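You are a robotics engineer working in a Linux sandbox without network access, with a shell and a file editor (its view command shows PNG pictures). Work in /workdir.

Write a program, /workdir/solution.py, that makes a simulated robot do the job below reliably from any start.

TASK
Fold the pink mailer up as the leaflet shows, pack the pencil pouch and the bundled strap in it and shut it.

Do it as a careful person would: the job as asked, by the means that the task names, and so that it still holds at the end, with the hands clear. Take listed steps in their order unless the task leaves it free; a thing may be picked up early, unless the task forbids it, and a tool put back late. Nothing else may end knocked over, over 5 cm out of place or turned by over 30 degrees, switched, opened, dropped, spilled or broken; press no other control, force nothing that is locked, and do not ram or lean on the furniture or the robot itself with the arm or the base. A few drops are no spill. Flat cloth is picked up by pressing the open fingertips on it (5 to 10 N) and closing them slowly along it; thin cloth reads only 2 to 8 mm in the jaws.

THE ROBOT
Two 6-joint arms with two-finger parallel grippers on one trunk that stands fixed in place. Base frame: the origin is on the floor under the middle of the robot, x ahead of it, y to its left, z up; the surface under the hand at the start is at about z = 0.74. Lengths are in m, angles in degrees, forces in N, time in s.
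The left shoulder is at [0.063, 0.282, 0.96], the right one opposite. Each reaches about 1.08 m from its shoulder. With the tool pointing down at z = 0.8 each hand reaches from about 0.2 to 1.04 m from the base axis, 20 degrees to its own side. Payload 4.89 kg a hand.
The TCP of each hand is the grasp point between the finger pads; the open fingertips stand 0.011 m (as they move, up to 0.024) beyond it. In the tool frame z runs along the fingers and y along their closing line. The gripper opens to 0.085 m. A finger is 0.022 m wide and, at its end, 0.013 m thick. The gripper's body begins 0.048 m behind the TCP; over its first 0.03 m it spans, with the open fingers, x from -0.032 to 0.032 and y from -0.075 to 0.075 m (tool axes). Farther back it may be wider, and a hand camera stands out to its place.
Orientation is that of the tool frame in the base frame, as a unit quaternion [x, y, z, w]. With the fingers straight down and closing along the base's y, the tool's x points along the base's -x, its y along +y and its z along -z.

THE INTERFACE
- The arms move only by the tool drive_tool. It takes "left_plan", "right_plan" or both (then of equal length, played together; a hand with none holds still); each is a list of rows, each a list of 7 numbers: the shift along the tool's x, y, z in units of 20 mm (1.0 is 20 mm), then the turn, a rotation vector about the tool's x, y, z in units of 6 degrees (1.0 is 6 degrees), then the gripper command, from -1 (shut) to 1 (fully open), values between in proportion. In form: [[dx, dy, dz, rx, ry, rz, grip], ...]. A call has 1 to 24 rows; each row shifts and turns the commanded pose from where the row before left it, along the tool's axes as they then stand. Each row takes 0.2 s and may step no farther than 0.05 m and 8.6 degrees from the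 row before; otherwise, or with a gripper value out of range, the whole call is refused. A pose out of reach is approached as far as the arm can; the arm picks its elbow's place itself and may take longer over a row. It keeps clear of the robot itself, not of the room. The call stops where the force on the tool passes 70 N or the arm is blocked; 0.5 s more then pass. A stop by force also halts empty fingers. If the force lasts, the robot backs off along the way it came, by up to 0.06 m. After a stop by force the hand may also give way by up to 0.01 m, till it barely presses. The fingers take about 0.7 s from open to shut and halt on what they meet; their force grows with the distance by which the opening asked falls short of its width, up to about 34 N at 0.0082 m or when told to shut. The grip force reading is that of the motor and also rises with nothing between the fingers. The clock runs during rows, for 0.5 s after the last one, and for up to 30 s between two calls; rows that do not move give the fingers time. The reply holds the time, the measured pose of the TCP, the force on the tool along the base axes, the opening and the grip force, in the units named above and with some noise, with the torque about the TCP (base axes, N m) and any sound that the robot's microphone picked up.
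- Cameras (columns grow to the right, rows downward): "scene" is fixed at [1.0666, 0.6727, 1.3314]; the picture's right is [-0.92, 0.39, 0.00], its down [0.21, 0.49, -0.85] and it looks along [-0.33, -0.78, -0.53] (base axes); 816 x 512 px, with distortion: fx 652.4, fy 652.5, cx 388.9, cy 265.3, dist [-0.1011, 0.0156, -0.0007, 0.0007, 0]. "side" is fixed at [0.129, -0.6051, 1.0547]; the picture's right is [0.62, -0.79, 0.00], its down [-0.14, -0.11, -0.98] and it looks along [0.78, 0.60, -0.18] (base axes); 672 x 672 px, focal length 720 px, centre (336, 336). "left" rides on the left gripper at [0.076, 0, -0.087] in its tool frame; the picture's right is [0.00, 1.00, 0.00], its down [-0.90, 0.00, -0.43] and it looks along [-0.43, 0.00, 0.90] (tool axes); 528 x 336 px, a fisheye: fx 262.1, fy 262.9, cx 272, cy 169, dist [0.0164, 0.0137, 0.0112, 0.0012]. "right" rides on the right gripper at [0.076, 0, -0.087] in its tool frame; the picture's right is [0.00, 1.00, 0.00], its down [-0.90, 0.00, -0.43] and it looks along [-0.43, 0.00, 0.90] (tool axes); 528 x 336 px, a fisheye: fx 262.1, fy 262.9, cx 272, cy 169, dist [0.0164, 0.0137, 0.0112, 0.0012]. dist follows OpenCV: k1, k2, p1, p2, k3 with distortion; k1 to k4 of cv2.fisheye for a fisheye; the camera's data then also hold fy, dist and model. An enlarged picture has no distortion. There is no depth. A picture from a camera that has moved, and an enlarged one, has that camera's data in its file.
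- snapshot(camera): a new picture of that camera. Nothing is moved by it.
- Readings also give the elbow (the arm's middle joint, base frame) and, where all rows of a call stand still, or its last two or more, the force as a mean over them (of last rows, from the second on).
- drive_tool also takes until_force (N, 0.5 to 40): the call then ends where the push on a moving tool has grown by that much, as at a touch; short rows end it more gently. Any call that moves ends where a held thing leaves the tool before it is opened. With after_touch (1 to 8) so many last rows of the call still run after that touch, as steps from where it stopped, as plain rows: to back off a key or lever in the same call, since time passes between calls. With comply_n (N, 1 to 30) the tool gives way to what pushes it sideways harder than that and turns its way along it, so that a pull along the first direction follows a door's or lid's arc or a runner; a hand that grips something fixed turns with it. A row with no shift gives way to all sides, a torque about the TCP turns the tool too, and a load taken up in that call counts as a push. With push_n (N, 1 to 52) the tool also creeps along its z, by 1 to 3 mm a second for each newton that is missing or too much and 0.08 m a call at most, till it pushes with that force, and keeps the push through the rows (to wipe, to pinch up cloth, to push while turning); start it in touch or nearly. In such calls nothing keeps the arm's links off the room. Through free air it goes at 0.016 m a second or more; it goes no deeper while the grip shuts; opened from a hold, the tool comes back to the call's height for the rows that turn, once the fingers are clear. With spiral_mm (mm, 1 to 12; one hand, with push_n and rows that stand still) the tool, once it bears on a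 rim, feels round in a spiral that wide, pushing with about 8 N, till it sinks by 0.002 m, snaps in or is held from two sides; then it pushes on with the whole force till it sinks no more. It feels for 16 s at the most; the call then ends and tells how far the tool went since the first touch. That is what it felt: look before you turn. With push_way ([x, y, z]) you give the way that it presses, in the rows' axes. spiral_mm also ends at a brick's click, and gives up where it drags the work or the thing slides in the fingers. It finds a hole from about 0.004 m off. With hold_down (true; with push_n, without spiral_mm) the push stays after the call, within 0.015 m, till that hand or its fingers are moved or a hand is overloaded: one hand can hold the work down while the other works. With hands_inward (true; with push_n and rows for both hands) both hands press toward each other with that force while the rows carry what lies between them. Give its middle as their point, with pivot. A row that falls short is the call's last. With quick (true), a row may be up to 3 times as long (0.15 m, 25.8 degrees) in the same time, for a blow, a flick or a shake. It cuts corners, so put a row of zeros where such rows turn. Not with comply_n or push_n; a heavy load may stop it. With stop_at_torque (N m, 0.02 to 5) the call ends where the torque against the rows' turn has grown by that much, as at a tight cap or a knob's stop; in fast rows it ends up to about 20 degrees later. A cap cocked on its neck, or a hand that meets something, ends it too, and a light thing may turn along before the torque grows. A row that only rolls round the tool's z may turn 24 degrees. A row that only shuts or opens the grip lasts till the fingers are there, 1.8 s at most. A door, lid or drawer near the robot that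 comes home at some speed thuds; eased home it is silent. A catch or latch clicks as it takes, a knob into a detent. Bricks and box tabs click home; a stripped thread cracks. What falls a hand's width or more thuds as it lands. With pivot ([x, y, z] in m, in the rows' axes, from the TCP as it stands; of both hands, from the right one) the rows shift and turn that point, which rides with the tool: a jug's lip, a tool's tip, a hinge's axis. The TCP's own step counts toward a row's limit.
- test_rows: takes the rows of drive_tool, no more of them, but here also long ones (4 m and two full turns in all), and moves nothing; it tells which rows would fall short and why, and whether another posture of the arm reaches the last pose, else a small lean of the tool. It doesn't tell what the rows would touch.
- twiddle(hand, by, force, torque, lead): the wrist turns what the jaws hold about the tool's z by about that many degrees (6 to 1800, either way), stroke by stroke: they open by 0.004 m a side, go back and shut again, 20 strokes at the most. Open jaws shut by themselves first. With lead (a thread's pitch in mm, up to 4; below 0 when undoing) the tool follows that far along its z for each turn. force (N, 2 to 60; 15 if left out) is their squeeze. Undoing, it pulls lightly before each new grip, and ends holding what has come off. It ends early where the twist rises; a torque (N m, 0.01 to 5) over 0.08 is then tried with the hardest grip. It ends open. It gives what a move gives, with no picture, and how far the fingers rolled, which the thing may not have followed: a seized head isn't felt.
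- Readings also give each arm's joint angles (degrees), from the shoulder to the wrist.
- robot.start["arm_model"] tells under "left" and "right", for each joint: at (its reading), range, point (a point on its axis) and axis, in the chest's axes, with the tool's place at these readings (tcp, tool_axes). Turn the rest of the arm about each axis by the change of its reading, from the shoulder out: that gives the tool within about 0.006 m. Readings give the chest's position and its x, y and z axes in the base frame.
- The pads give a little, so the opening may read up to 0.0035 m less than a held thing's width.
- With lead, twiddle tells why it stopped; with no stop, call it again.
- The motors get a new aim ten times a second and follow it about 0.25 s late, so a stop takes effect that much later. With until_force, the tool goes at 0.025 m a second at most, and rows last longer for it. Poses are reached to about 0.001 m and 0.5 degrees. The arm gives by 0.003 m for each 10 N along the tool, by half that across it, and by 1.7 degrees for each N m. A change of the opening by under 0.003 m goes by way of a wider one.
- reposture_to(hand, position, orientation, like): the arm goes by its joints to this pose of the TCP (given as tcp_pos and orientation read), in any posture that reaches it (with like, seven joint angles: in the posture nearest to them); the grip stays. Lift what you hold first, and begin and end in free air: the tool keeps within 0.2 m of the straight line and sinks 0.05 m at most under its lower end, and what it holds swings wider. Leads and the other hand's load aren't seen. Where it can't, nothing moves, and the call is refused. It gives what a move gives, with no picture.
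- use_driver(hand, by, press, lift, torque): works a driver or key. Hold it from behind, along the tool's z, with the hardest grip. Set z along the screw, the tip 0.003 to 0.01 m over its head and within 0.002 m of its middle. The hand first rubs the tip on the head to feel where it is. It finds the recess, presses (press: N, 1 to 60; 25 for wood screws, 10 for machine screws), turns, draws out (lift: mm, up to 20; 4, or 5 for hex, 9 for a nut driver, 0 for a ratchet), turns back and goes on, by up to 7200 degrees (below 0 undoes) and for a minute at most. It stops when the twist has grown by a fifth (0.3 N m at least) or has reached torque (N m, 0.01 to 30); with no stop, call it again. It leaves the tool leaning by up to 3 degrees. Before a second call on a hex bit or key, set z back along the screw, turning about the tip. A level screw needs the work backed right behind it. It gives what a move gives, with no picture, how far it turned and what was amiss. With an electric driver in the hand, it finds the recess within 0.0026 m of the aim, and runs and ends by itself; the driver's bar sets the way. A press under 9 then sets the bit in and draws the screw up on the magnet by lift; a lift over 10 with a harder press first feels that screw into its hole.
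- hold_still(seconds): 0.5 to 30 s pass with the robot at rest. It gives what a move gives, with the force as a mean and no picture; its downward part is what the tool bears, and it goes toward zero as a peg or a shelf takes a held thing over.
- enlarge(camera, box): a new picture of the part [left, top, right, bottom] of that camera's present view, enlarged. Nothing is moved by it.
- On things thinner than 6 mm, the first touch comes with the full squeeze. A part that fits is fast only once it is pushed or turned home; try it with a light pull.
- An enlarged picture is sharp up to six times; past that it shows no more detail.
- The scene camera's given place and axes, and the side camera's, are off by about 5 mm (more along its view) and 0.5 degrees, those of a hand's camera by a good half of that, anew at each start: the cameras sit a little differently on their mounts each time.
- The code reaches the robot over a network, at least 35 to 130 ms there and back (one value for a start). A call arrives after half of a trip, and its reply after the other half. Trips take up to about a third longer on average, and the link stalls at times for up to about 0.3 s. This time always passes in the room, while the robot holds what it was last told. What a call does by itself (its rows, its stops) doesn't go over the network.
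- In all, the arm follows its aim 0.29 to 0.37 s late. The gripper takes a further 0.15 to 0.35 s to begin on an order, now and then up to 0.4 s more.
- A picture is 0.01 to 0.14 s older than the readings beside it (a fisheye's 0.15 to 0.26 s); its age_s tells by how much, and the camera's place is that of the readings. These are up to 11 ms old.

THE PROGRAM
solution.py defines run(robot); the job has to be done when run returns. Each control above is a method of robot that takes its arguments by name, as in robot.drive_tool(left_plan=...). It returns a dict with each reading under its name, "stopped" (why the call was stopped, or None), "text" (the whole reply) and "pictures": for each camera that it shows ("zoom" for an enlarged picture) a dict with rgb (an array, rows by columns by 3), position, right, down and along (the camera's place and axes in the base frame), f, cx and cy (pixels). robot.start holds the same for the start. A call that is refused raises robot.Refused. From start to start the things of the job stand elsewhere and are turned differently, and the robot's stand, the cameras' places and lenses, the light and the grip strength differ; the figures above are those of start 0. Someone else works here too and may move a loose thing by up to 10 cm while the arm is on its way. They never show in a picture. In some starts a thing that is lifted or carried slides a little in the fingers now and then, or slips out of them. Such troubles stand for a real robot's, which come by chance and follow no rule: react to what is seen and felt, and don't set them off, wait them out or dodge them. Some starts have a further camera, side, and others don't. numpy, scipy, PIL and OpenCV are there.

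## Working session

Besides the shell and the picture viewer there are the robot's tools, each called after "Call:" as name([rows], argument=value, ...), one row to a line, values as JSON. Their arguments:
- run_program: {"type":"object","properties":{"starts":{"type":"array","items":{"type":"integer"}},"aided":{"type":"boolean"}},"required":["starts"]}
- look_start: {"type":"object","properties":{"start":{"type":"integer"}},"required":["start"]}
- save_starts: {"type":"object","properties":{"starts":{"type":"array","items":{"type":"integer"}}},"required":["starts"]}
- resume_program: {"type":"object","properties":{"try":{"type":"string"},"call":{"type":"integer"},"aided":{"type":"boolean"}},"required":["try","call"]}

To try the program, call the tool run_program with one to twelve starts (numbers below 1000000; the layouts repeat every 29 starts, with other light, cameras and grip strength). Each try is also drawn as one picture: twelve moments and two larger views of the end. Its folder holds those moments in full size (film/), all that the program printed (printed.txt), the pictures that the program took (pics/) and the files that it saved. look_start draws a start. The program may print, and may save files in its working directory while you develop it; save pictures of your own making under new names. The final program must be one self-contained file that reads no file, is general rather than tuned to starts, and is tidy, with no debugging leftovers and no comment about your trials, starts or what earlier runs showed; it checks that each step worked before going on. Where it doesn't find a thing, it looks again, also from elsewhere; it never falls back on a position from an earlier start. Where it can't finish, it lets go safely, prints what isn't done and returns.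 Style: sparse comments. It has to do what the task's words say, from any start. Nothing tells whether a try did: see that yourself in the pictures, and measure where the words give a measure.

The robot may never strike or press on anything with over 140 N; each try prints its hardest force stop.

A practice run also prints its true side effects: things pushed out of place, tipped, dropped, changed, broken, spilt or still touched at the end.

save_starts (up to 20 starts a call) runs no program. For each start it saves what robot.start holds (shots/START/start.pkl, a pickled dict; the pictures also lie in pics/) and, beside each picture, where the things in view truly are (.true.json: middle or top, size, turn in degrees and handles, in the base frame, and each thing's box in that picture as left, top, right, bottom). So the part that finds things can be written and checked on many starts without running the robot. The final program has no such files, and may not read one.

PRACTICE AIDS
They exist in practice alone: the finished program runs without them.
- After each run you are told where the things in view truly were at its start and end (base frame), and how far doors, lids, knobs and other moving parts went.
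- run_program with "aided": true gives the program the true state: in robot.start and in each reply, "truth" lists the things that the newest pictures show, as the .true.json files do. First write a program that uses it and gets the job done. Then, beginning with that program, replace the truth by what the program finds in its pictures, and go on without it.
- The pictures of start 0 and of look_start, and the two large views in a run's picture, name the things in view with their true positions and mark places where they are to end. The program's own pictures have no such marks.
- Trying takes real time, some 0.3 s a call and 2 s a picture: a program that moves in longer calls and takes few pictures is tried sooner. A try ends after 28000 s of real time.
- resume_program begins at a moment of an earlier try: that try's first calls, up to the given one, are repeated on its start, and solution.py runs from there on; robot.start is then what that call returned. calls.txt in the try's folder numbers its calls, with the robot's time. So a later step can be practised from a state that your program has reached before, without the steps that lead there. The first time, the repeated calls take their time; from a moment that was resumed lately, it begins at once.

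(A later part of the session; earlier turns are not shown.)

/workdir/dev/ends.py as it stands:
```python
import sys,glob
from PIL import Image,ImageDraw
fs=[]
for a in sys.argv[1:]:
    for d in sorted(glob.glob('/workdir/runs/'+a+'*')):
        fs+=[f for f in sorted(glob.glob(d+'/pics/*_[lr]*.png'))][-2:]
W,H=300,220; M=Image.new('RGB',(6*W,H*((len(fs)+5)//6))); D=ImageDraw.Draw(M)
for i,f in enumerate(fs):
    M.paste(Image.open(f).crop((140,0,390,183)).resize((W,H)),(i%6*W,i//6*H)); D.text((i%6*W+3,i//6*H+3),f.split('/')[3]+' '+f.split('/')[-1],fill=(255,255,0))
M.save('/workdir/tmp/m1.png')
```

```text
truly, at the end (base frame, m): pink mailer middle [0.655, 0.098, 0.741], turned -90.0 degrees; pencil pouch middle [0.645, 0.1, 0.752], turned -89.0 degrees; pink mailer inside top [0.659, 0.098, 0.743], turned -90.0 degrees; bundled strap middle [0.647, 0.097, 0.769], turned -89.0 degrees; pink mailer left wall top middle [0.655, 0.186, 0.8], turned to 92.1 degrees (shut 90.0, open 0.0); pink mailer right wall top middle [0.654, 0.01, 0.8], turned to 91.0 degrees (shut 90.0, open 0.0); pink mailer left front ear middle [0.623, 0.186, 0.771], turned to 89.4 degrees (shut 90.0, open 0.0); pink mailer left outer wall middle [0.655, 0.189, 0.771], turned to 89.5 degrees (shut 90.0, open 0.0); pink mailer right outer wall middle [0.654, 0.007, 0.771], turned to 89.5 degrees (shut 90.0, open 0.0); pink mailer left lid wing middle [0.656, 0.178, 0.777], turned to 89.0 degrees (shut 90.0, open 0.0); pink mailer right front ear middle [0.622, 0.01, 0.771], turned to 89.4 degrees (shut 90.0, open 0.0); pink mailer left inner wall middle [0.655, 0.182, 0.771], turned to 87.2 degrees (shut 90.0, open 0.0); pink mailer right lid wing middle [0.655, 0.019, 0.777], turned to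 90.7 degrees (shut 90.0, open 0.0); pink mailer right inner wall middle [0.654, 0.014, 0.771], turned to 88.3 degrees (shut 90.0, open 0.0); pink mailer left back ear middle [0.685, 0.185, 0.769], turned to 89.5 degrees (shut 90.0, open 0.0); pink mailer right back ear middle [0.684, 0.01, 0.769], turned to 89.5 degrees (shut 90.0, open 0.0)
truly, parts that move: pink mailer left front ear turns from 90 (shut) to 0 (open) degrees: -0 at the start, -1.3 to 155.8 on the way, 89.4 at the end; pink mailer left inner wall turns from 90 (shut) to 0 (open) degrees: 0 at the start, 0 to 103.1 on the way, 87.2 at the end; pink mailer left wall top turns from 90 (shut) to 0 (open) degrees: 0 at the start, 0 to 94.6 on the way, 92.1 at the end; pink mailer left outer wall turns from 90 (shut) to 0 (open) degrees: -0 at the start, -0 to 90.4 on the way, 89.5 at the end; pink mailer front wall turns from 90 (shut) to 0 (open) degrees: 0 at the start, 0 to 96.5 on the way, 86 at the end; pink mailer left back ear turns from 90 (shut) to 0 (open) degrees: 0 at the start, -29.5 to 151.3 on the way, 89.5 at the end; pink mailer back wall turns from 90 (shut) to 0 (open) degrees: -0 at the start, -0 to 151.9 on the way, 91.3 at the end; pink mailer right inner wall turns from 90 (shut) to 0 (open) degrees: 0 at the start, 0 to 106.8 on the way, 88.3 at the end
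Trying again, as the mailer has slipped.
The mailer is folded, packed and shut.

start 65981: the program ran to its end; ended at 696 s after 333 calls; force stops 0; side effects: none; picture: runs/092_start65981/film.png
truly, at the start (base frame, m): pink mailer middle [0.696, 0.039, 0.741], turned -106.0 degrees; pencil pouch middle [0.922, 0.199, 0.749], turned -146.0 degrees; pink mailer inside top [0.7, 0.038, 0.743], turned -106.0 degrees; bundled strap middle [0.818, -0.221, 0.748], turned -139.0 degrees; pivot pin middle [0.715, -0.37, 0.763], turned -90.0 degrees; press ram middle [0.865, -0.37, 0.791], turned -90.0 degrees; return spring middle [0.785, -0.37, 0.755], turned -90.0 degrees; ball grip middle [0.715, -0.455, 0.758], turned -90.0 degrees; pink mailer left inner wall middle [0.747, 0.217, 0.741], turned to 0.0 degrees (shut 90.0, open 0.0); pink mailer left front ear middle [0.647, 0.168, 0.741], turned to -0.0 degrees (shut 90.0, open 0.0); pink mailer left wall top middle [0.738, 0.186, 0.741], turned to 0.0 degrees (shut 90.0, open 0.0); pink mailer left outer wall middle [0.729, 0.155, 0.741], turned to -0.0 degrees (shut 90.0, open 0.0); upper die middle [0.785, -0.455, 0.752], turned -90.0 degrees; lower die middle [0.865, -0.428, 0.762], turned -90.0 degrees; pink mailer right inner wall middle [0.645, -0.139, 0.741], turned to 0.0 degrees (shut 90.0, open 0.0); die block middle [0.865, -0.426, 0.751], turned -90.0 degrees
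truly, at the end (base frame, m): pink mailer middle [0.66, 0.004, 0.741], turned -86.0 degrees; pencil pouch middle [0.651, 0.008, 0.752], turned 93.0 degrees; pink mailer inside top [0.664, 0.004, 0.743], turned -86.0 degrees; bundled strap middle [0.651, 0.004, 0.769], turned -87.0 degrees; pink mailer left wall top middle [0.654, 0.091, 0.8], turned to 91.6 degrees (shut 90.0, open 0.0); pink mailer right wall top middle [0.665, -0.084, 0.801], turned to 89.4 degrees (shut 90.0, open 0.0); pink mailer left outer wall middle [0.654, 0.095, 0.771], turned to 89.5 degrees (shut 90.0, open 0.0); pink mailer left front ear middle [0.622, 0.089, 0.771], turned to 89.4 degrees (shut 90.0, open 0.0); pink mailer right outer wall middle [0.665, -0.087, 0.771], turned to 89.5 degrees (shut 90.0, open 0.0); pink mailer right front ear middle [0.633, -0.086, 0.771], turned to 89.4 degrees (shut 90.0, open 0.0); pink mailer left lid wing middle [0.656, 0.083, 0.777], turned to 90.5 degrees (shut 90.0, open 0.0); pink mailer left inner wall middle [0.655, 0.088, 0.771], turned to 87.8 degrees (shut 90.0, open 0.0); pink mailer right lid wing middle [0.665, -0.075, 0.777], turned to 90.6 degrees (shut 90.0, open 0.0); pink mailer right inner wall middle [0.665, -0.08, 0.772], turned to 89.9 degrees (shut 90.0, open 0.0); pink mailer left back ear middle [0.684, 0.093, 0.769], turned to 89.5 degrees (shut 90.0, open 0.0); pink mailer right back ear middle [0.695, -0.082, 0.769], turned to 89.5 degrees (shut 90.0, open 0.0)
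truly, parts that move: pink mailer left inner wall turns from 90 (shut) to 0 (open) degrees: 0 at the start, 0 to 102.5 on the way, 87.8 at the end; pink mailer left front ear turns from 90 (shut) to 0 (open) degrees: -0 at the start, -1.2 to 150.8 on the way, 89.4 at the end; pink mailer left wall top turns from 90 (shut) to 0 (open) degrees: 0 at the start, 0 to 93.7 on the way, 91.6 at the end; pink mailer left outer wall turns from 90 (shut) to 0 (open) degrees: -0 at the start, -0.1 to 90.4 on the way, 89.5 at the end; pink mailer right inner wall turns from 90 (shut) to 0 (open) degrees: 0 at the start, 0 to 109.5 on the way, 89.9 at the end; pink mailer left back ear turns from 90 (shut) to 0 (open) degrees: 0 at the start, -27.8 to 153.2 on the way, 89.5 at the end; pink mailer right wall top turns from 90 (shut) to 0 (open) degrees: 0 at the start, 0 to 92.9 on the way, 89.4 at the end; pink mailer right back ear turns from 90 (shut) to 0 (open) degrees: 0 at the start, -27.7 to 145.3 on the way, 89.5 at the end
The mailer is folded, packed and shut.

start 134306: the program ran to its end; ended at 686 s after 325 calls; force stops 0; side effects: none; picture: runs/092_start134306/film.png
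truly, at the start (base frame, m): pink mailer middle [0.736, 0.051, 0.741], turned -123.0 degrees; pencil pouch middle [0.969, 0.155, 0.749], turned 41.0 degrees; pink mailer inside top [0.739, 0.049, 0.743], turned -123.0 degrees; bundled strap middle [0.888, -0.235, 0.748], turned 152.0 degrees; pink mailer right inner wall middle [0.635, -0.104, 0.741], turned to 0.0 degrees (shut 90.0, open 0.0); pink mailer right wall top middle [0.652, -0.077, 0.741], turned to 0.0 degrees (shut 90.0, open 0.0); pink mailer left front ear middle [0.727, 0.189, 0.741], turned to -0.0 degrees (shut 90.0, open 0.0); pink mailer right outer wall middle [0.67, -0.05, 0.741], turned to -0.0 degrees (shut 90.0, open 0.0); pink mailer right back ear middle [0.744, -0.087, 0.741], turned to 0.0 degrees (shut 90.0, open 0.0); pink mailer front wall middle [0.666, 0.097, 0.741], turned to 0.0 degrees (shut 90.0, open 0.0); pink mailer right lid wing middle [0.82, -0.124, 0.741], turned to 0.0 degrees (shut 90.0, open 0.0); pink mailer right front ear middle [0.606, 0.003, 0.741], turned to -0.0 degrees (shut 90.0, open 0.0); pink mailer left wall top middle [0.819, 0.18, 0.741], turned to 0.0 degrees (shut 90.0, open 0.0); pink mailer left outer wall middle [0.801, 0.152, 0.741], turned to -0.0 degrees (shut 90.0, open 0.0); pink mailer left inner wall middle [0.837, 0.207, 0.741], turned to 0.0 degrees (shut 90.0, open 0.0); pivot pin middle [0.715, -0.42, 0.763], turned -90.0 degrees
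truly, at the end (base frame, m): pink mailer middle [0.667, -0.009, 0.741], turned -86.0 degrees; pencil pouch middle [0.659, -0.012, 0.752], turned -87.0 degrees; pink mailer inside top [0.67, -0.009, 0.743], turned -86.0 degrees; bundled strap middle [0.659, -0.01, 0.769], turned -87.0 degrees; pink mailer left wall top middle [0.661, 0.079, 0.8], turned to 92.3 degrees (shut 90.0, open 0.0); pink mailer right wall top middle [0.672, -0.096, 0.8], turned to 90.9 degrees (shut 90.0, open 0.0); pink mailer left front ear middle [0.629, 0.077, 0.771], turned to 89.4 degrees (shut 90.0, open 0.0); pink mailer right outer wall middle [0.672, -0.1, 0.771], turned to 89.5 degrees (shut 90.0, open 0.0); pink mailer left outer wall middle [0.661, 0.082, 0.771], turned to 89.5 degrees (shut 90.0, open 0.0); pink mailer right front ear middle [0.64, -0.098, 0.771], turned to 89.4 degrees (shut 90.0, open 0.0); pink mailer right lid wing middle [0.674, -0.088, 0.777], turned to 89.6 degrees (shut 90.0, open 0.0); pink mailer right inner wall middle [0.672, -0.093, 0.771], turned to 88.4 degrees (shut 90.0, open 0.0); pink mailer left inner wall middle [0.661, 0.075, 0.771], turned to 87.0 degrees (shut 90.0, open 0.0); pink mailer left lid wing middle [0.665, 0.07, 0.777], turned to 91.4 degrees (shut 90.0, open 0.0); pink mailer right back ear middle [0.703, -0.094, 0.77], turned to 89.5 degrees (shut 90.0, open 0.0); pink mailer left back ear middle [0.692, 0.08, 0.77], turned to 89.5 degrees (shut 90.0, open 0.0)
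truly, parts that move: pink mailer right inner wall turns from 90 (shut) to 0 (open) degrees: 0 at the start, 0 to 109.3 on the way, 88.4 at the end; pink mailer right wall top turns from 90 (shut) to 0 (open) degrees: 0 at the start, 0 to 94.3 on the way, 90.9 at the end; pink mailer left front ear turns from 90 (shut) to 0 (open) degrees: -0 at the start, -1.1 to 155.9 on the way, 89.4 at the end; pink mailer right outer wall turns from 90 (shut) to 0 (open) degrees: -0 at the start, -18.3 to 90.4 on the way, 89.5 at the end; pink mailer right back ear turns from 90 (shut) to 0 (open) degrees: 0 at the start, -28.1 to 150.2 on the way, 89.5 at the end; pink mailer front wall turns from 90 (shut) to 0 (open) degrees: 0 at the start, 0 to 98.1 on the way, 85.9 at the end; pink mailer right lid wing turns from 90 (shut) to 0 (open) degrees: 0 at the start, 0 to 171.7 on the way, 89.6 at the end; pink mailer right front ear turns from 90 (shut) to 0 (open) degrees: -0 at the start, -1.1 to 147.8 on the way, 89.4 at the end
The mailer is folded, packed and shut.

start 665500: the program ran to its end; ended at 729 s after 340 calls; force stops 0; side effects: none; picture: runs/092_start665500/film.png
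truly, at the start (base frame, m): pink mailer middle [0.716, -0.015, 0.741], turned -83.0 degrees; pencil pouch middle [0.991, 0.156, 0.749], turned 84.0 degrees; pink mailer inside top [0.72, -0.014, 0.743], turned -83.0 degrees; bundled strap middle [0.885, -0.3, 0.748], turned 175.0 degrees; pink mailer left inner wall middle [0.693, 0.17, 0.741], turned to 0.0 degrees (shut 90.0, open 0.0); pivot pin middle [0.715, -0.42, 0.763], turned -90.0 degrees; pink mailer left wall top middle [0.697, 0.138, 0.741], turned to 0.0 degrees (shut 90.0, open 0.0); pink mailer left front ear middle [0.621, 0.085, 0.741], turned to -0.0 degrees (shut 90.0, open 0.0); press ram middle [0.865, -0.42, 0.791], turned -90.0 degrees; return spring middle [0.785, -0.42, 0.755], turned -90.0 degrees; pink mailer left outer wall middle [0.701, 0.105, 0.741], turned to -0.0 degrees (shut 90.0, open 0.0); pink mailer right inner wall middle [0.74, -0.199, 0.741], turned to 0.0 degrees (shut 90.0, open 0.0); ball grip middle [0.715, -0.505, 0.758], turned -90.0 degrees; pink mailer right wall top middle [0.736, -0.167, 0.741], turned to 0.0 degrees (shut 90.0, open 0.0); pink mailer left back ear middle [0.784, 0.106, 0.741], turned to 0.0 degrees (shut 90.0, open 0.0); upper die middle [0.785, -0.505, 0.752], turned -90.0 degrees
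truly, at the end (base frame, m): pink mailer middle [0.663, -0.005, 0.741], turned -93.0 degrees; pencil pouch middle [0.656, 0.002, 0.752], turned -93.0 degrees; pink mailer inside top [0.667, -0.005, 0.743], turned -93.0 degrees; bundled strap middle [0.656, -0.005, 0.769], turned -92.0 degrees; pink mailer left wall top middle [0.667, 0.082, 0.8], turned to 91.9 degrees (shut 90.0, open 0.0); pink mailer right wall top middle [0.659, -0.093, 0.8], turned to 91.2 degrees (shut 90.0, open 0.0); pink mailer left outer wall middle [0.668, 0.086, 0.771], turned to 89.5 degrees (shut 90.0, open 0.0); pink mailer left front ear middle [0.635, 0.084, 0.771], turned to 89.4 degrees (shut 90.0, open 0.0); pink mailer right outer wall middle [0.658, -0.096, 0.771], turned to 89.5 degrees (shut 90.0, open 0.0); pink mailer right front ear middle [0.626, -0.091, 0.771], turned to 89.4 degrees (shut 90.0, open 0.0); pink mailer left lid wing middle [0.668, 0.074, 0.777], turned to 90.6 degrees (shut 90.0, open 0.0); pink mailer left inner wall middle [0.667, 0.079, 0.771], turned to 87.4 degrees (shut 90.0, open 0.0); pink mailer right lid wing middle [0.66, -0.085, 0.777], turned to 90.3 degrees (shut 90.0, open 0.0); pink mailer right inner wall middle [0.659, -0.089, 0.771], turned to 88.1 degrees (shut 90.0, open 0.0); pink mailer left back ear middle [0.697, 0.081, 0.769], turned to 89.5 degrees (shut 90.0, open 0.0); pink mailer right back ear middle [0.688, -0.094, 0.769], turned to 89.5 degrees (shut 90.0, open 0.0)
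truly, parts that move: pink mailer left inner wall turns from 90 (shut) to 0 (open) degrees: 0 at the start, 0 to 98.8 on the way, 87.4 at the end; pink mailer left wall top turns from 90 (shut) to 0 (open) degrees: 0 at the start, 0 to 94.5 on the way, 91.9 at the end; pink mailer left front ear turns from 90 (shut) to 0 (open) degrees: -0 at the start, -1.3 to 156.2 on the way, 89.4 at the end; pink mailer left outer wall turns from 90 (shut) to 0 (open) degrees: -0 at the start, -0 to 90.4 on the way, 89.5 at the end; pink mailer right inner wall turns from 90 (shut) to 0 (open) degrees: 0 at the start, 0 to 101.7 on the way, 88.1 at the end; pink mailer right wall top turns from 90 (shut) to 0 (open) degrees: 0 at the start, 0 to 93.8 on the way, 91.2 at the end; pink mailer left back ear turns from 90 (shut) to 0 (open) degrees: 0 at the start, -29.2 to 150.7 on the way, 89.5 at the end; pink mailer right outer wall turns from 90 (shut) to 0 (open) degrees: -0 at the start, -0.1 to 90.4 on the way, 89.5 at the end
The mailer is folded, packed and shut.
```

```bash
cd /workdir && cmp solution.py tmp/final_v6.py && echo same && wc solution.py && python dev/ends.py 092_start && ls -la tmp/m1.png
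```

```text
same
 1508  8364 73104 solution.py
-rw-r--r-- 1 agent agent 1655382 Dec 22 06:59 tmp/m1.png
```

View /workdir/tmp/m1.png

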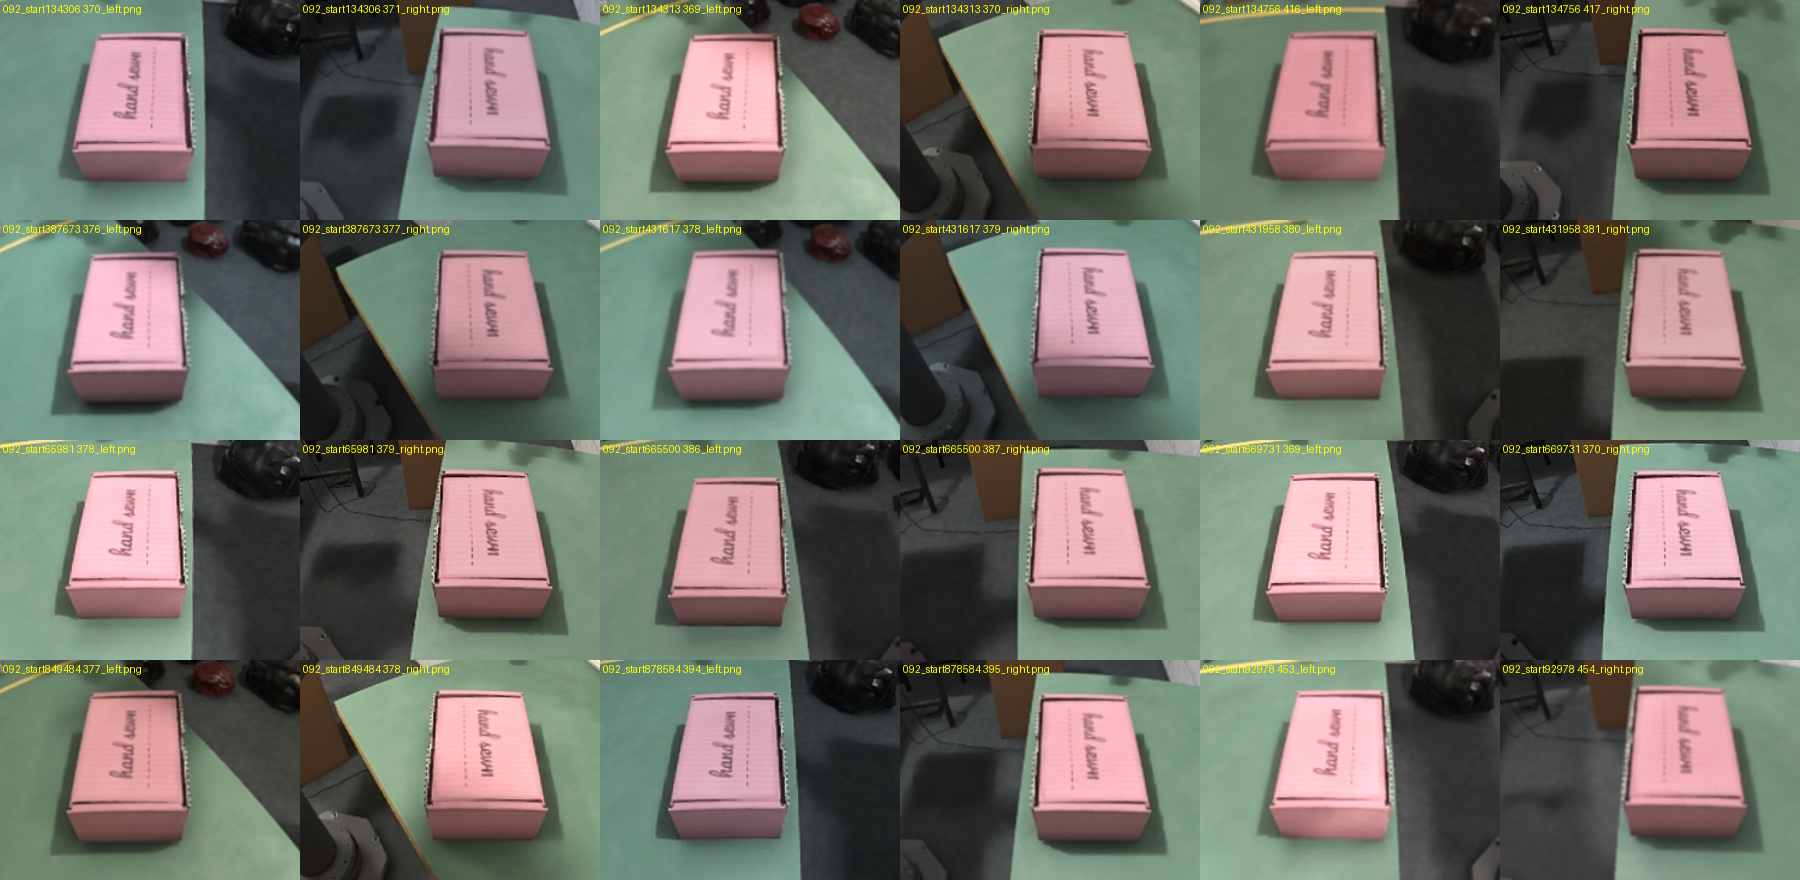

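Call:
run_program(starts=[810909,965567,657735,946345,474837,768724,134670,843373,14091,192443,940878,359551], aided=false)

```text
start 810909: the program ran to its end; ended at 664 s after 322 calls; force stops 0; side effects: none; picture: runs/093_start810909/film.png
truly, at the start (base frame, m): pink mailer middle [0.742, 0.163, 0.741], turned -114.0 degrees; pencil pouch middle [0.961, 0.32, 0.749], turned 58.0 degrees; pink mailer inside top [0.746, 0.162, 0.743], turned -114.0 degrees; bundled strap middle [0.883, -0.152, 0.748], turned 6.0 degrees; pink mailer front wall middle [0.666, 0.198, 0.741], turned to 0.0 degrees (shut 90.0, open 0.0); pink mailer left front ear middle [0.713, 0.298, 0.741], turned to -0.0 degrees (shut 90.0, open 0.0); pink mailer right front ear middle [0.622, 0.096, 0.741], turned to -0.0 degrees (shut 90.0, open 0.0); pink mailer left outer wall middle [0.792, 0.273, 0.741], turned to -0.0 degrees (shut 90.0, open 0.0); pink mailer left wall top middle [0.805, 0.303, 0.741], turned to 0.0 degrees (shut 90.0, open 0.0); pink mailer left inner wall middle [0.819, 0.333, 0.741], turned to 0.0 degrees (shut 90.0, open 0.0); pink mailer right outer wall middle [0.693, 0.054, 0.741], turned to -0.0 degrees (shut 90.0, open 0.0)
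truly, at the end (base frame, m): pink mailer middle [0.66, 0.107, 0.741], turned -85.0 degrees; pencil pouch middle [0.653, 0.109, 0.752], turned -84.0 degrees; pink mailer inside top [0.664, 0.108, 0.743], turned -85.0 degrees; bundled strap middle [0.652, 0.108, 0.769], turned 97.0 degrees; pink mailer right wall top middle [0.667, 0.02, 0.8], turned to 91.0 degrees (shut 90.0, open 0.0); pink mailer left wall top middle [0.652, 0.195, 0.8], turned to 92.3 degrees (shut 90.0, open 0.0); pink mailer right outer wall middle [0.668, 0.017, 0.771], turned to 89.5 degrees (shut 90.0, open 0.0); pink mailer left outer wall middle [0.652, 0.198, 0.771], turned to 89.5 degrees (shut 90.0, open 0.0); pink mailer left front ear middle [0.62, 0.192, 0.771], turned to 89.4 degrees (shut 90.0, open 0.0); pink mailer right front ear middle [0.635, 0.017, 0.771], turned to 89.4 degrees (shut 90.0, open 0.0); pink mailer right lid wing middle [0.667, 0.028, 0.777], turned to 89.6 degrees (shut 90.0, open 0.0); pink mailer right inner wall middle [0.667, 0.024, 0.771], turned to 88.3 degrees (shut 90.0, open 0.0); pink mailer left lid wing middle [0.654, 0.186, 0.777], turned to 90.7 degrees (shut 90.0, open 0.0); pink mailer left inner wall middle [0.653, 0.191, 0.771], turned to 87.0 degrees (shut 90.0, open 0.0); pink mailer right back ear middle [0.697, 0.023, 0.769], turned to 89.5 degrees (shut 90.0, open 0.0); pink mailer left back ear middle [0.682, 0.197, 0.769], turned to 89.5 degrees (shut 90.0, open 0.0)
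truly, parts that move: pink mailer front wall turns from 90 (shut) to 0 (open) degrees: 0 at the start, 0 to 95.8 on the way, 86.2 at the end; pink mailer left front ear turns from 90 (shut) to 0 (open) degrees: -0 at the start, -1.1 to 149.2 on the way, 89.4 at the end; pink mailer right front ear turns from 90 (shut) to 0 (open) degrees: -0 at the start, -1.1 to 151.7 on the way, 89.4 at the end; pink mailer left outer wall turns from 90 (shut) to 0 (open) degrees: -0 at the start, -0.1 to 90.4 on the way, 89.5 at the end; pink mailer left wall top turns from 90 (shut) to 0 (open) degrees: 0 at the start, 0 to 94.6 on the way, 92.3 at the end; pink mailer left inner wall turns from 90 (shut) to 0 (open) degrees: 0 at the start, 0 to 98.9 on the way, 87 at the end; pink mailer right outer wall turns from 90 (shut) to 0 (open) degrees: -0 at the start, -0 to 90.4 on the way, 89.5 at the end; pink mailer back wall turns from 90 (shut) to 0 (open) degrees: -0 at the start, -0 to 149.7 on the way, 91.3 at the end
The mailer is folded, packed and shut.

start 965567: the program ran to its end; ended at 699 s after 338 calls; force stops 0; side effects: none; picture: runs/093_start965567/film.png
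truly, at the start (base frame, m): pink mailer middle [0.718, 0.108, 0.741], turned -111.0 degrees; pencil pouch middle [0.997, 0.234, 0.749], turned -94.0 degrees; pink mailer inside top [0.722, 0.106, 0.743], turned -111.0 degrees; bundled strap middle [0.916, -0.169, 0.748], turned -32.0 degrees; pink mailer left front ear middle [0.682, 0.241, 0.741], turned to -0.0 degrees (shut 90.0, open 0.0); pink mailer front wall middle [0.641, 0.138, 0.741], turned to 0.0 degrees (shut 90.0, open 0.0); pivot pin middle [0.715, -0.32, 0.763], turned -90.0 degrees; pink mailer right inner wall middle [0.65, -0.065, 0.741], turned to 0.0 degrees (shut 90.0, open 0.0); pink mailer left outer wall middle [0.762, 0.22, 0.741], turned to -0.0 degrees (shut 90.0, open 0.0); pink mailer left wall top middle [0.774, 0.251, 0.741], turned to 0.0 degrees (shut 90.0, open 0.0); pink mailer right wall top middle [0.662, -0.035, 0.741], turned to 0.0 degrees (shut 90.0, open 0.0); pink mailer left inner wall middle [0.786, 0.281, 0.741], turned to 0.0 degrees (shut 90.0, open 0.0); return spring middle [0.785, -0.32, 0.755], turned -90.0 degrees; ball grip middle [0.715, -0.405, 0.758], turned -90.0 degrees; press ram middle [0.865, -0.32, 0.791], turned -90.0 degrees; pink mailer right outer wall middle [0.674, -0.004, 0.741], turned to -0.0 degrees (shut 90.0, open 0.0)
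truly, at the end (base frame, m): pink mailer middle [0.66, 0.06, 0.741], turned -93.0 degrees; pencil pouch middle [0.656, 0.064, 0.752], turned 87.0 degrees; pink mailer inside top [0.664, 0.06, 0.743], turned -93.0 degrees; bundled strap middle [0.654, 0.061, 0.769], turned 87.0 degrees; pink mailer left wall top middle [0.664, 0.148, 0.8], turned to 91.6 degrees (shut 90.0, open 0.0); pink mailer right wall top middle [0.657, -0.028, 0.8], turned to 90.6 degrees (shut 90.0, open 0.0); pink mailer left outer wall middle [0.665, 0.151, 0.771], turned to 89.5 degrees (shut 90.0, open 0.0); pink mailer left front ear middle [0.632, 0.149, 0.771], turned to 89.4 degrees (shut 90.0, open 0.0); pink mailer right outer wall middle [0.656, -0.031, 0.771], turned to 89.5 degrees (shut 90.0, open 0.0); pink mailer right front ear middle [0.624, -0.026, 0.771], turned to 89.4 degrees (shut 90.0, open 0.0); pink mailer left lid wing middle [0.665, 0.139, 0.777], turned to 90.3 degrees (shut 90.0, open 0.0); pink mailer left inner wall middle [0.664, 0.144, 0.771], turned to 87.7 degrees (shut 90.0, open 0.0); pink mailer right lid wing middle [0.658, -0.019, 0.777], turned to 90.0 degrees (shut 90.0, open 0.0); pink mailer right inner wall middle [0.657, -0.024, 0.771], turned to 88.7 degrees (shut 90.0, open 0.0); pink mailer left back ear middle [0.694, 0.146, 0.769], turned to 89.5 degrees (shut 90.0, open 0.0); pink mailer right back ear middle [0.686, -0.029, 0.769], turned to 89.5 degrees (shut 90.0, open 0.0)
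truly, parts that move: pink mailer left front ear turns from 90 (shut) to 0 (open) degrees: -0 at the start, -1.3 to 153.1 on the way, 89.4 at the end; pink mailer front wall turns from 90 (shut) to 0 (open) degrees: 0 at the start, 0 to 96.2 on the way, 86 at the end; pink mailer right inner wall turns from 90 (shut) to 0 (open) degrees: 0 at the start, 0 to 103.6 on the way, 88.7 at the end; pink mailer left outer wall turns from 90 (shut) to 0 (open) degrees: -0 at the start, -0.1 to 90.4 on the way, 89.5 at the end; pink mailer left wall top turns from 90 (shut) to 0 (open) degrees: 0 at the start, 0 to 93.7 on the way, 91.6 at the end; pink mailer right wall top turns from 90 (shut) to 0 (open) degrees: 0 at the start, 0 to 93.8 on the way, 90.6 at the end; pink mailer left inner wall turns from 90 (shut) to 0 (open) degrees: 0 at the start, 0 to 109.6 on the way, 87.7 at the end; pink mailer right outer wall turns from 90 (shut) to 0 (open) degrees: -0 at the start, -0 to 90.4 on the way, 89.5 at the end
The mailer is folded, packed and shut.

start 657735: the program ran to its end; ended at 696 s after 333 calls; force stops 0; side effects: none; picture: runs/093_start657735/film.png
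truly, at the start (base frame, m): pink mailer middle [0.742, 0.117, 0.741], turned -106.0 degrees; pencil pouch middle [0.942, 0.23, 0.749], turned 6.0 degrees; pink mailer inside top [0.745, 0.116, 0.743], turned -106.0 degrees; bundled strap middle [0.922, -0.205, 0.748], turned 170.0 degrees; pivot pin middle [0.715, -0.32, 0.763], turned -90.0 degrees; pink mailer right inner wall middle [0.692, -0.062, 0.741], turned to 0.0 degrees (shut 90.0, open 0.0); return spring middle [0.785, -0.32, 0.755], turned -90.0 degrees; ball grip middle [0.715, -0.405, 0.758], turned -90.0 degrees; pink mailer right wall top middle [0.7, -0.031, 0.741], turned to 0.0 degrees (shut 90.0, open 0.0); press ram middle [0.865, -0.32, 0.791], turned -90.0 degrees; pink mailer left front ear middle [0.692, 0.246, 0.741], turned to -0.0 degrees (shut 90.0, open 0.0); pink mailer right outer wall middle [0.709, 0.001, 0.741], turned to -0.0 degrees (shut 90.0, open 0.0); upper die middle [0.785, -0.405, 0.752], turned -90.0 degrees; pink mailer right front ear middle [0.633, 0.032, 0.741], turned to -0.0 degrees (shut 90.0, open 0.0); pink mailer front wall middle [0.661, 0.139, 0.741], turned to 0.0 degrees (shut 90.0, open 0.0); pink mailer right back ear middle [0.791, -0.012, 0.741], turned to 0.0 degrees (shut 90.0, open 0.0)
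truly, at the end (base frame, m): pink mailer middle [0.666, 0.058, 0.741], turned -88.0 degrees; pencil pouch middle [0.658, 0.061, 0.752], turned -88.0 degrees; pink mailer inside top [0.67, 0.058, 0.743], turned -88.0 degrees; bundled strap middle [0.659, 0.058, 0.769], turned -88.0 degrees; pink mailer right wall top middle [0.67, -0.029, 0.8], turned to 91.9 degrees (shut 90.0, open 0.0); pink mailer left wall top middle [0.662, 0.146, 0.8], turned to 91.9 degrees (shut 90.0, open 0.0); pink mailer right outer wall middle [0.67, -0.033, 0.771], turned to 89.5 degrees (shut 90.0, open 0.0); pink mailer right front ear middle [0.638, -0.031, 0.771], turned to 89.4 degrees (shut 90.0, open 0.0); pink mailer left outer wall middle [0.662, 0.149, 0.771], turned to 89.5 degrees (shut 90.0, open 0.0); pink mailer left front ear middle [0.63, 0.144, 0.771], turned to 89.4 degrees (shut 90.0, open 0.0); pink mailer right lid wing middle [0.67, -0.021, 0.777], turned to 90.4 degrees (shut 90.0, open 0.0); pink mailer right inner wall middle [0.67, -0.026, 0.771], turned to 87.4 degrees (shut 90.0, open 0.0); pink mailer left lid wing middle [0.663, 0.137, 0.777], turned to 90.5 degrees (shut 90.0, open 0.0); pink mailer left inner wall middle [0.663, 0.142, 0.771], turned to 87.4 degrees (shut 90.0, open 0.0); pink mailer right back ear middle [0.699, -0.028, 0.769], turned to 89.5 degrees (shut 90.0, open 0.0); pink mailer left back ear middle [0.692, 0.147, 0.769], turned to 89.5 degrees (shut 90.0, open 0.0)
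truly, parts that move: pink mailer right inner wall turns from 90 (shut) to 0 (open) degrees: 0 at the start, 0 to 102.8 on the way, 87.4 at the end; pink mailer right wall top turns from 90 (shut) to 0 (open) degrees: 0 at the start, 0 to 94.6 on the way, 91.9 at the end; pink mailer left front ear turns from 90 (shut) to 0 (open) degrees: -0 at the start, -1.2 to 154.8 on the way, 89.4 at the end; pink mailer right outer wall turns from 90 (shut) to 0 (open) degrees: -0 at the start, -0 to 90.4 on the way, 89.5 at the end; pink mailer right front ear turns from 90 (shut) to 0 (open) degrees: -0 at the start, -1.2 to 150.6 on the way, 89.4 at the end; pink mailer front wall turns from 90 (shut) to 0 (open) degrees: 0 at the start, 0 to 95.2 on the way, 86.2 at the end; pink mailer right back ear turns from 90 (shut) to 0 (open) degrees: 0 at the start, -26.4 to 150.9 on the way, 89.5 at the end; pink mailer left outer wall turns from 90 (shut) to 0 (open) degrees: -0 at the start, -0.1 to 90.4 on the way, 89.5 at the end
The mailer is folded, packed and shut.

start 946345: the program ran to its end; ended at 684 s after 326 calls; force stops 0; side effects: none; picture: runs/093_start946345/film.png
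truly, at the start (base frame, m): pink mailer middle [0.708, -0.047, 0.741], turned -108.0 degrees; pencil pouch middle [0.933, 0.109, 0.749], turned 164.0 degrees; pink mailer inside top [0.712, -0.048, 0.743], turned -108.0 degrees; bundled strap middle [0.946, -0.298, 0.748], turned -48.0 degrees; pink mailer left inner wall middle [0.767, 0.129, 0.741], turned to 0.0 degrees (shut 90.0, open 0.0); pink mailer left front ear middle [0.665, 0.084, 0.741], turned to -0.0 degrees (shut 90.0, open 0.0); pink mailer left wall top middle [0.757, 0.098, 0.741], turned to 0.0 degrees (shut 90.0, open 0.0); pink mailer left outer wall middle [0.746, 0.067, 0.741], turned to -0.0 degrees (shut 90.0, open 0.0); pink mailer right inner wall middle [0.649, -0.223, 0.741], turned to 0.0 degrees (shut 90.0, open 0.0); pink mailer right wall top middle [0.66, -0.193, 0.741], turned to 0.0 degrees (shut 90.0, open 0.0); pink mailer right outer wall middle [0.67, -0.161, 0.741], turned to -0.0 degrees (shut 90.0, open 0.0); pink mailer right front ear middle [0.595, -0.126, 0.741], turned to -0.0 degrees (shut 90.0, open 0.0); pink mailer left back ear middle [0.821, 0.032, 0.741], turned to 0.0 degrees (shut 90.0, open 0.0); pink mailer right back ear middle [0.751, -0.179, 0.741], turned to 0.0 degrees (shut 90.0, open 0.0); pink mailer front wall middle [0.629, -0.021, 0.741], turned to 0.0 degrees (shut 90.0, open 0.0); pivot pin middle [0.715, -0.47, 0.763], turned -90.0 degrees
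truly, at the end (base frame, m): pink mailer middle [0.658, -0.06, 0.741], turned -88.0 degrees; pencil pouch middle [0.651, -0.058, 0.752], turned 91.0 degrees; pink mailer inside top [0.662, -0.06, 0.743], turned -88.0 degrees; bundled strap middle [0.651, -0.058, 0.769], turned 91.0 degrees; pink mailer left wall top middle [0.656, 0.027, 0.8], turned to 91.0 degrees (shut 90.0, open 0.0); pink mailer right wall top middle [0.66, -0.148, 0.8], turned to 91.2 degrees (shut 90.0, open 0.0); pink mailer left outer wall middle [0.656, 0.031, 0.771], turned to 89.5 degrees (shut 90.0, open 0.0); pink mailer left front ear middle [0.624, 0.026, 0.771], turned to 89.4 degrees (shut 90.0, open 0.0); pink mailer right outer wall middle [0.66, -0.151, 0.771], turned to 89.5 degrees (shut 90.0, open 0.0); pink mailer right front ear middle [0.628, -0.149, 0.771], turned to 89.4 degrees (shut 90.0, open 0.0); pink mailer left lid wing middle [0.657, 0.019, 0.777], turned to 89.8 degrees (shut 90.0, open 0.0); pink mailer left inner wall middle [0.656, 0.023, 0.771], turned to 88.4 degrees (shut 90.0, open 0.0); pink mailer right lid wing middle [0.661, -0.14, 0.777], turned to 90.9 degrees (shut 90.0, open 0.0); pink mailer right inner wall middle [0.66, -0.144, 0.771], turned to 88.1 degrees (shut 90.0, open 0.0); pink mailer left back ear middle [0.685, 0.028, 0.769], turned to 89.5 degrees (shut 90.0, open 0.0); pink mailer right back ear middle [0.69, -0.147, 0.769], turned to 89.5 degrees (shut 90.0, open 0.0)
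truly, parts that move: pink mailer left inner wall turns from 90 (shut) to 0 (open) degrees: 0 at the start, 0 to 108.9 on the way, 88.4 at the end; pink mailer left front ear turns from 90 (shut) to 0 (open) degrees: -0 at the start, -1.2 to 150.7 on the way, 89.4 at the end; pink mailer left wall top turns from 90 (shut) to 0 (open) degrees: 0 at the start, 0 to 93.4 on the way, 91 at the end; pink mailer left outer wall turns from 90 (shut) to 0 (open) degrees: -0 at the start, -0.1 to 90.4 on the way, 89.5 at the end; pink mailer right inner wall turns from 90 (shut) to 0 (open) degrees: 0 at the start, 0 to 108.1 on the way, 88.1 at the end; pink mailer right wall top turns from 90 (shut) to 0 (open) degrees: 0 at the start, 0 to 93.5 on the way, 91.2 at the end; pink mailer right outer wall turns from 90 (shut) to 0 (open) degrees: -0 at the start, -0.1 to 90.4 on the way, 89.5 at the end; pink mailer right front ear turns from 90 (shut) to 0 (open) degrees: -0 at the start, -1.2 to 150 on the way, 89.4 at the end
The mailer is folded, packed and shut.

start 474837: the program ran to its end; ended at 681 s after 334 calls; force stops 0; side effects: none; picture: runs/093_start474837/film.png
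truly, at the start (base frame, m): pink mailer middle [0.713, -0.019, 0.741], turned -118.0 degrees; pencil pouch middle [0.84, 0.27, 0.749], turned 11.0 degrees; pink mailer inside top [0.717, -0.021, 0.743], turned -118.0 degrees; bundled strap middle [0.993, -0.169, 0.748], turned -95.0 degrees; pink mailer right inner wall middle [0.628, -0.184, 0.741], turned to 0.0 degrees (shut 90.0, open 0.0); pink mailer right wall top middle [0.643, -0.155, 0.741], turned to 0.0 degrees (shut 90.0, open 0.0); pink mailer right outer wall middle [0.658, -0.126, 0.741], turned to -0.0 degrees (shut 90.0, open 0.0); pink mailer right front ear middle [0.589, -0.08, 0.741], turned to -0.0 degrees (shut 90.0, open 0.0); pivot pin middle [0.715, -0.32, 0.763], turned -90.0 degrees; pink mailer right back ear middle [0.735, -0.155, 0.741], turned to 0.0 degrees (shut 90.0, open 0.0); ball grip middle [0.715, -0.405, 0.758], turned -90.0 degrees; return spring middle [0.785, -0.32, 0.755], turned -90.0 degrees; pink mailer front wall middle [0.64, 0.02, 0.741], turned to 0.0 degrees (shut 90.0, open 0.0); pink mailer right lid wing middle [0.814, -0.185, 0.741], turned to 0.0 degrees (shut 90.0, open 0.0); press ram middle [0.865, -0.32, 0.791], turned -90.0 degrees; upper die middle [0.785, -0.405, 0.752], turned -90.0 degrees
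truly, at the end (base frame, m): pink mailer middle [0.668, 0.061, 0.741], turned -85.0 degrees; pencil pouch middle [0.662, 0.059, 0.752], turned -84.0 degrees; pink mailer inside top [0.672, 0.061, 0.743], turned -85.0 degrees; bundled strap middle [0.662, 0.06, 0.769], turned -85.0 degrees; pink mailer right wall top middle [0.676, -0.026, 0.801], turned to 90.4 degrees (shut 90.0, open 0.0); pink mailer left wall top middle [0.661, 0.148, 0.8], turned to 92.0 degrees (shut 90.0, open 0.0); pink mailer right outer wall middle [0.676, -0.03, 0.771], turned to 89.5 degrees (shut 90.0, open 0.0); pink mailer right front ear middle [0.644, -0.029, 0.771], turned to 89.4 degrees (shut 90.0, open 0.0); pink mailer left front ear middle [0.629, 0.145, 0.771], turned to 89.4 degrees (shut 90.0, open 0.0); pink mailer left outer wall middle [0.66, 0.152, 0.771], turned to 89.5 degrees (shut 90.0, open 0.0); pink mailer right lid wing middle [0.676, -0.018, 0.777], turned to 91.0 degrees (shut 90.0, open 0.0); pink mailer right inner wall middle [0.676, -0.023, 0.771], turned to 88.9 degrees (shut 90.0, open 0.0); pink mailer left lid wing middle [0.662, 0.14, 0.777], turned to 89.7 degrees (shut 90.0, open 0.0); pink mailer left inner wall middle [0.661, 0.145, 0.771], turned to 87.3 degrees (shut 90.0, open 0.0); pink mailer right back ear middle [0.705, -0.024, 0.769], turned to 89.5 degrees (shut 90.0, open 0.0); pink mailer left back ear middle [0.69, 0.151, 0.769], turned to 89.5 degrees (shut 90.0, open 0.0)
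truly, parts that move: pink mailer right inner wall turns from 90 (shut) to 0 (open) degrees: 0 at the start, 0 to 108.4 on the way, 88.9 at the end; pink mailer right wall top turns from 90 (shut) to 0 (open) degrees: 0 at the start, 0 to 93.4 on the way, 90.4 at the end; pink mailer right outer wall turns from 90 (shut) to 0 (open) degrees: -0 at the start, -0 to 90.4 on the way, 89.5 at the end; pink mailer right front ear turns from 90 (shut) to 0 (open) degrees: -0 at the start, -1.2 to 151.5 on the way, 89.4 at the end; pink mailer right back ear turns from 90 (shut) to 0 (open) degrees: 0 at the start, -27.9 to 150.7 on the way, 89.5 at the end; pink mailer front wall turns from 90 (shut) to 0 (open) degrees: 0 at the start, 0 to 95.8 on the way, 86.3 at the end; pink mailer right lid wing turns from 90 (shut) to 0 (open) degrees: 0 at the start, 0 to 172 on the way, 91 at the end; pink mailer left front ear turns from 90 (shut) to 0 (open) degrees: -0 at the start, -1.2 to 150.4 on the way, 89.4 at the end
The mailer is folded, packed and shut.

start 768724: the program ran to its end; ended at 789 s after 377 calls; force stops 0; side effects: none; picture: runs/093_start768724/film.png
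truly, at the start (base frame, m): pink mailer middle [0.548, -0.039, 0.741], turned -49.0 degrees; pencil pouch middle [0.617, 0.271, 0.749], turned 126.0 degrees; pink mailer inside top [0.551, -0.037, 0.743], turned -49.0 degrees; bundled strap middle [0.845, -0.129, 0.748], turned 178.0 degrees; pink mailer right inner wall middle [0.67, -0.18, 0.741], turned to 0.0 degrees (shut 90.0, open 0.0); pink mailer right wall top middle [0.649, -0.156, 0.741], turned to 0.0 degrees (shut 90.0, open 0.0); pink mailer right outer wall middle [0.627, -0.131, 0.741], turned to -0.0 degrees (shut 90.0, open 0.0); pink mailer left lid wing middle [0.608, 0.146, 0.741], turned to 0.0 degrees (shut 90.0, open 0.0); pink mailer right front ear middle [0.559, -0.177, 0.741], turned to -0.0 degrees (shut 90.0, open 0.0); pink mailer right back ear middle [0.683, -0.07, 0.741], turned to 0.0 degrees (shut 90.0, open 0.0); pink mailer left back ear middle [0.538, 0.098, 0.741], turned to 0.0 degrees (shut 90.0, open 0.0); pink mailer left inner wall middle [0.427, 0.101, 0.741], turned to 0.0 degrees (shut 90.0, open 0.0); pink mailer tuck flap middle [0.733, 0.12, 0.741], turned to -0.0 degrees (shut 90.0, open 0.0); pink mailer lid middle [0.674, 0.069, 0.741], turned to -0.0 degrees (shut 90.0, open 0.0); pink mailer left wall top middle [0.448, 0.077, 0.741], turned to 0.0 degrees (shut 90.0, open 0.0); pink mailer front wall middle [0.485, -0.094, 0.741], turned to 0.0 degrees (shut 90.0, open 0.0)
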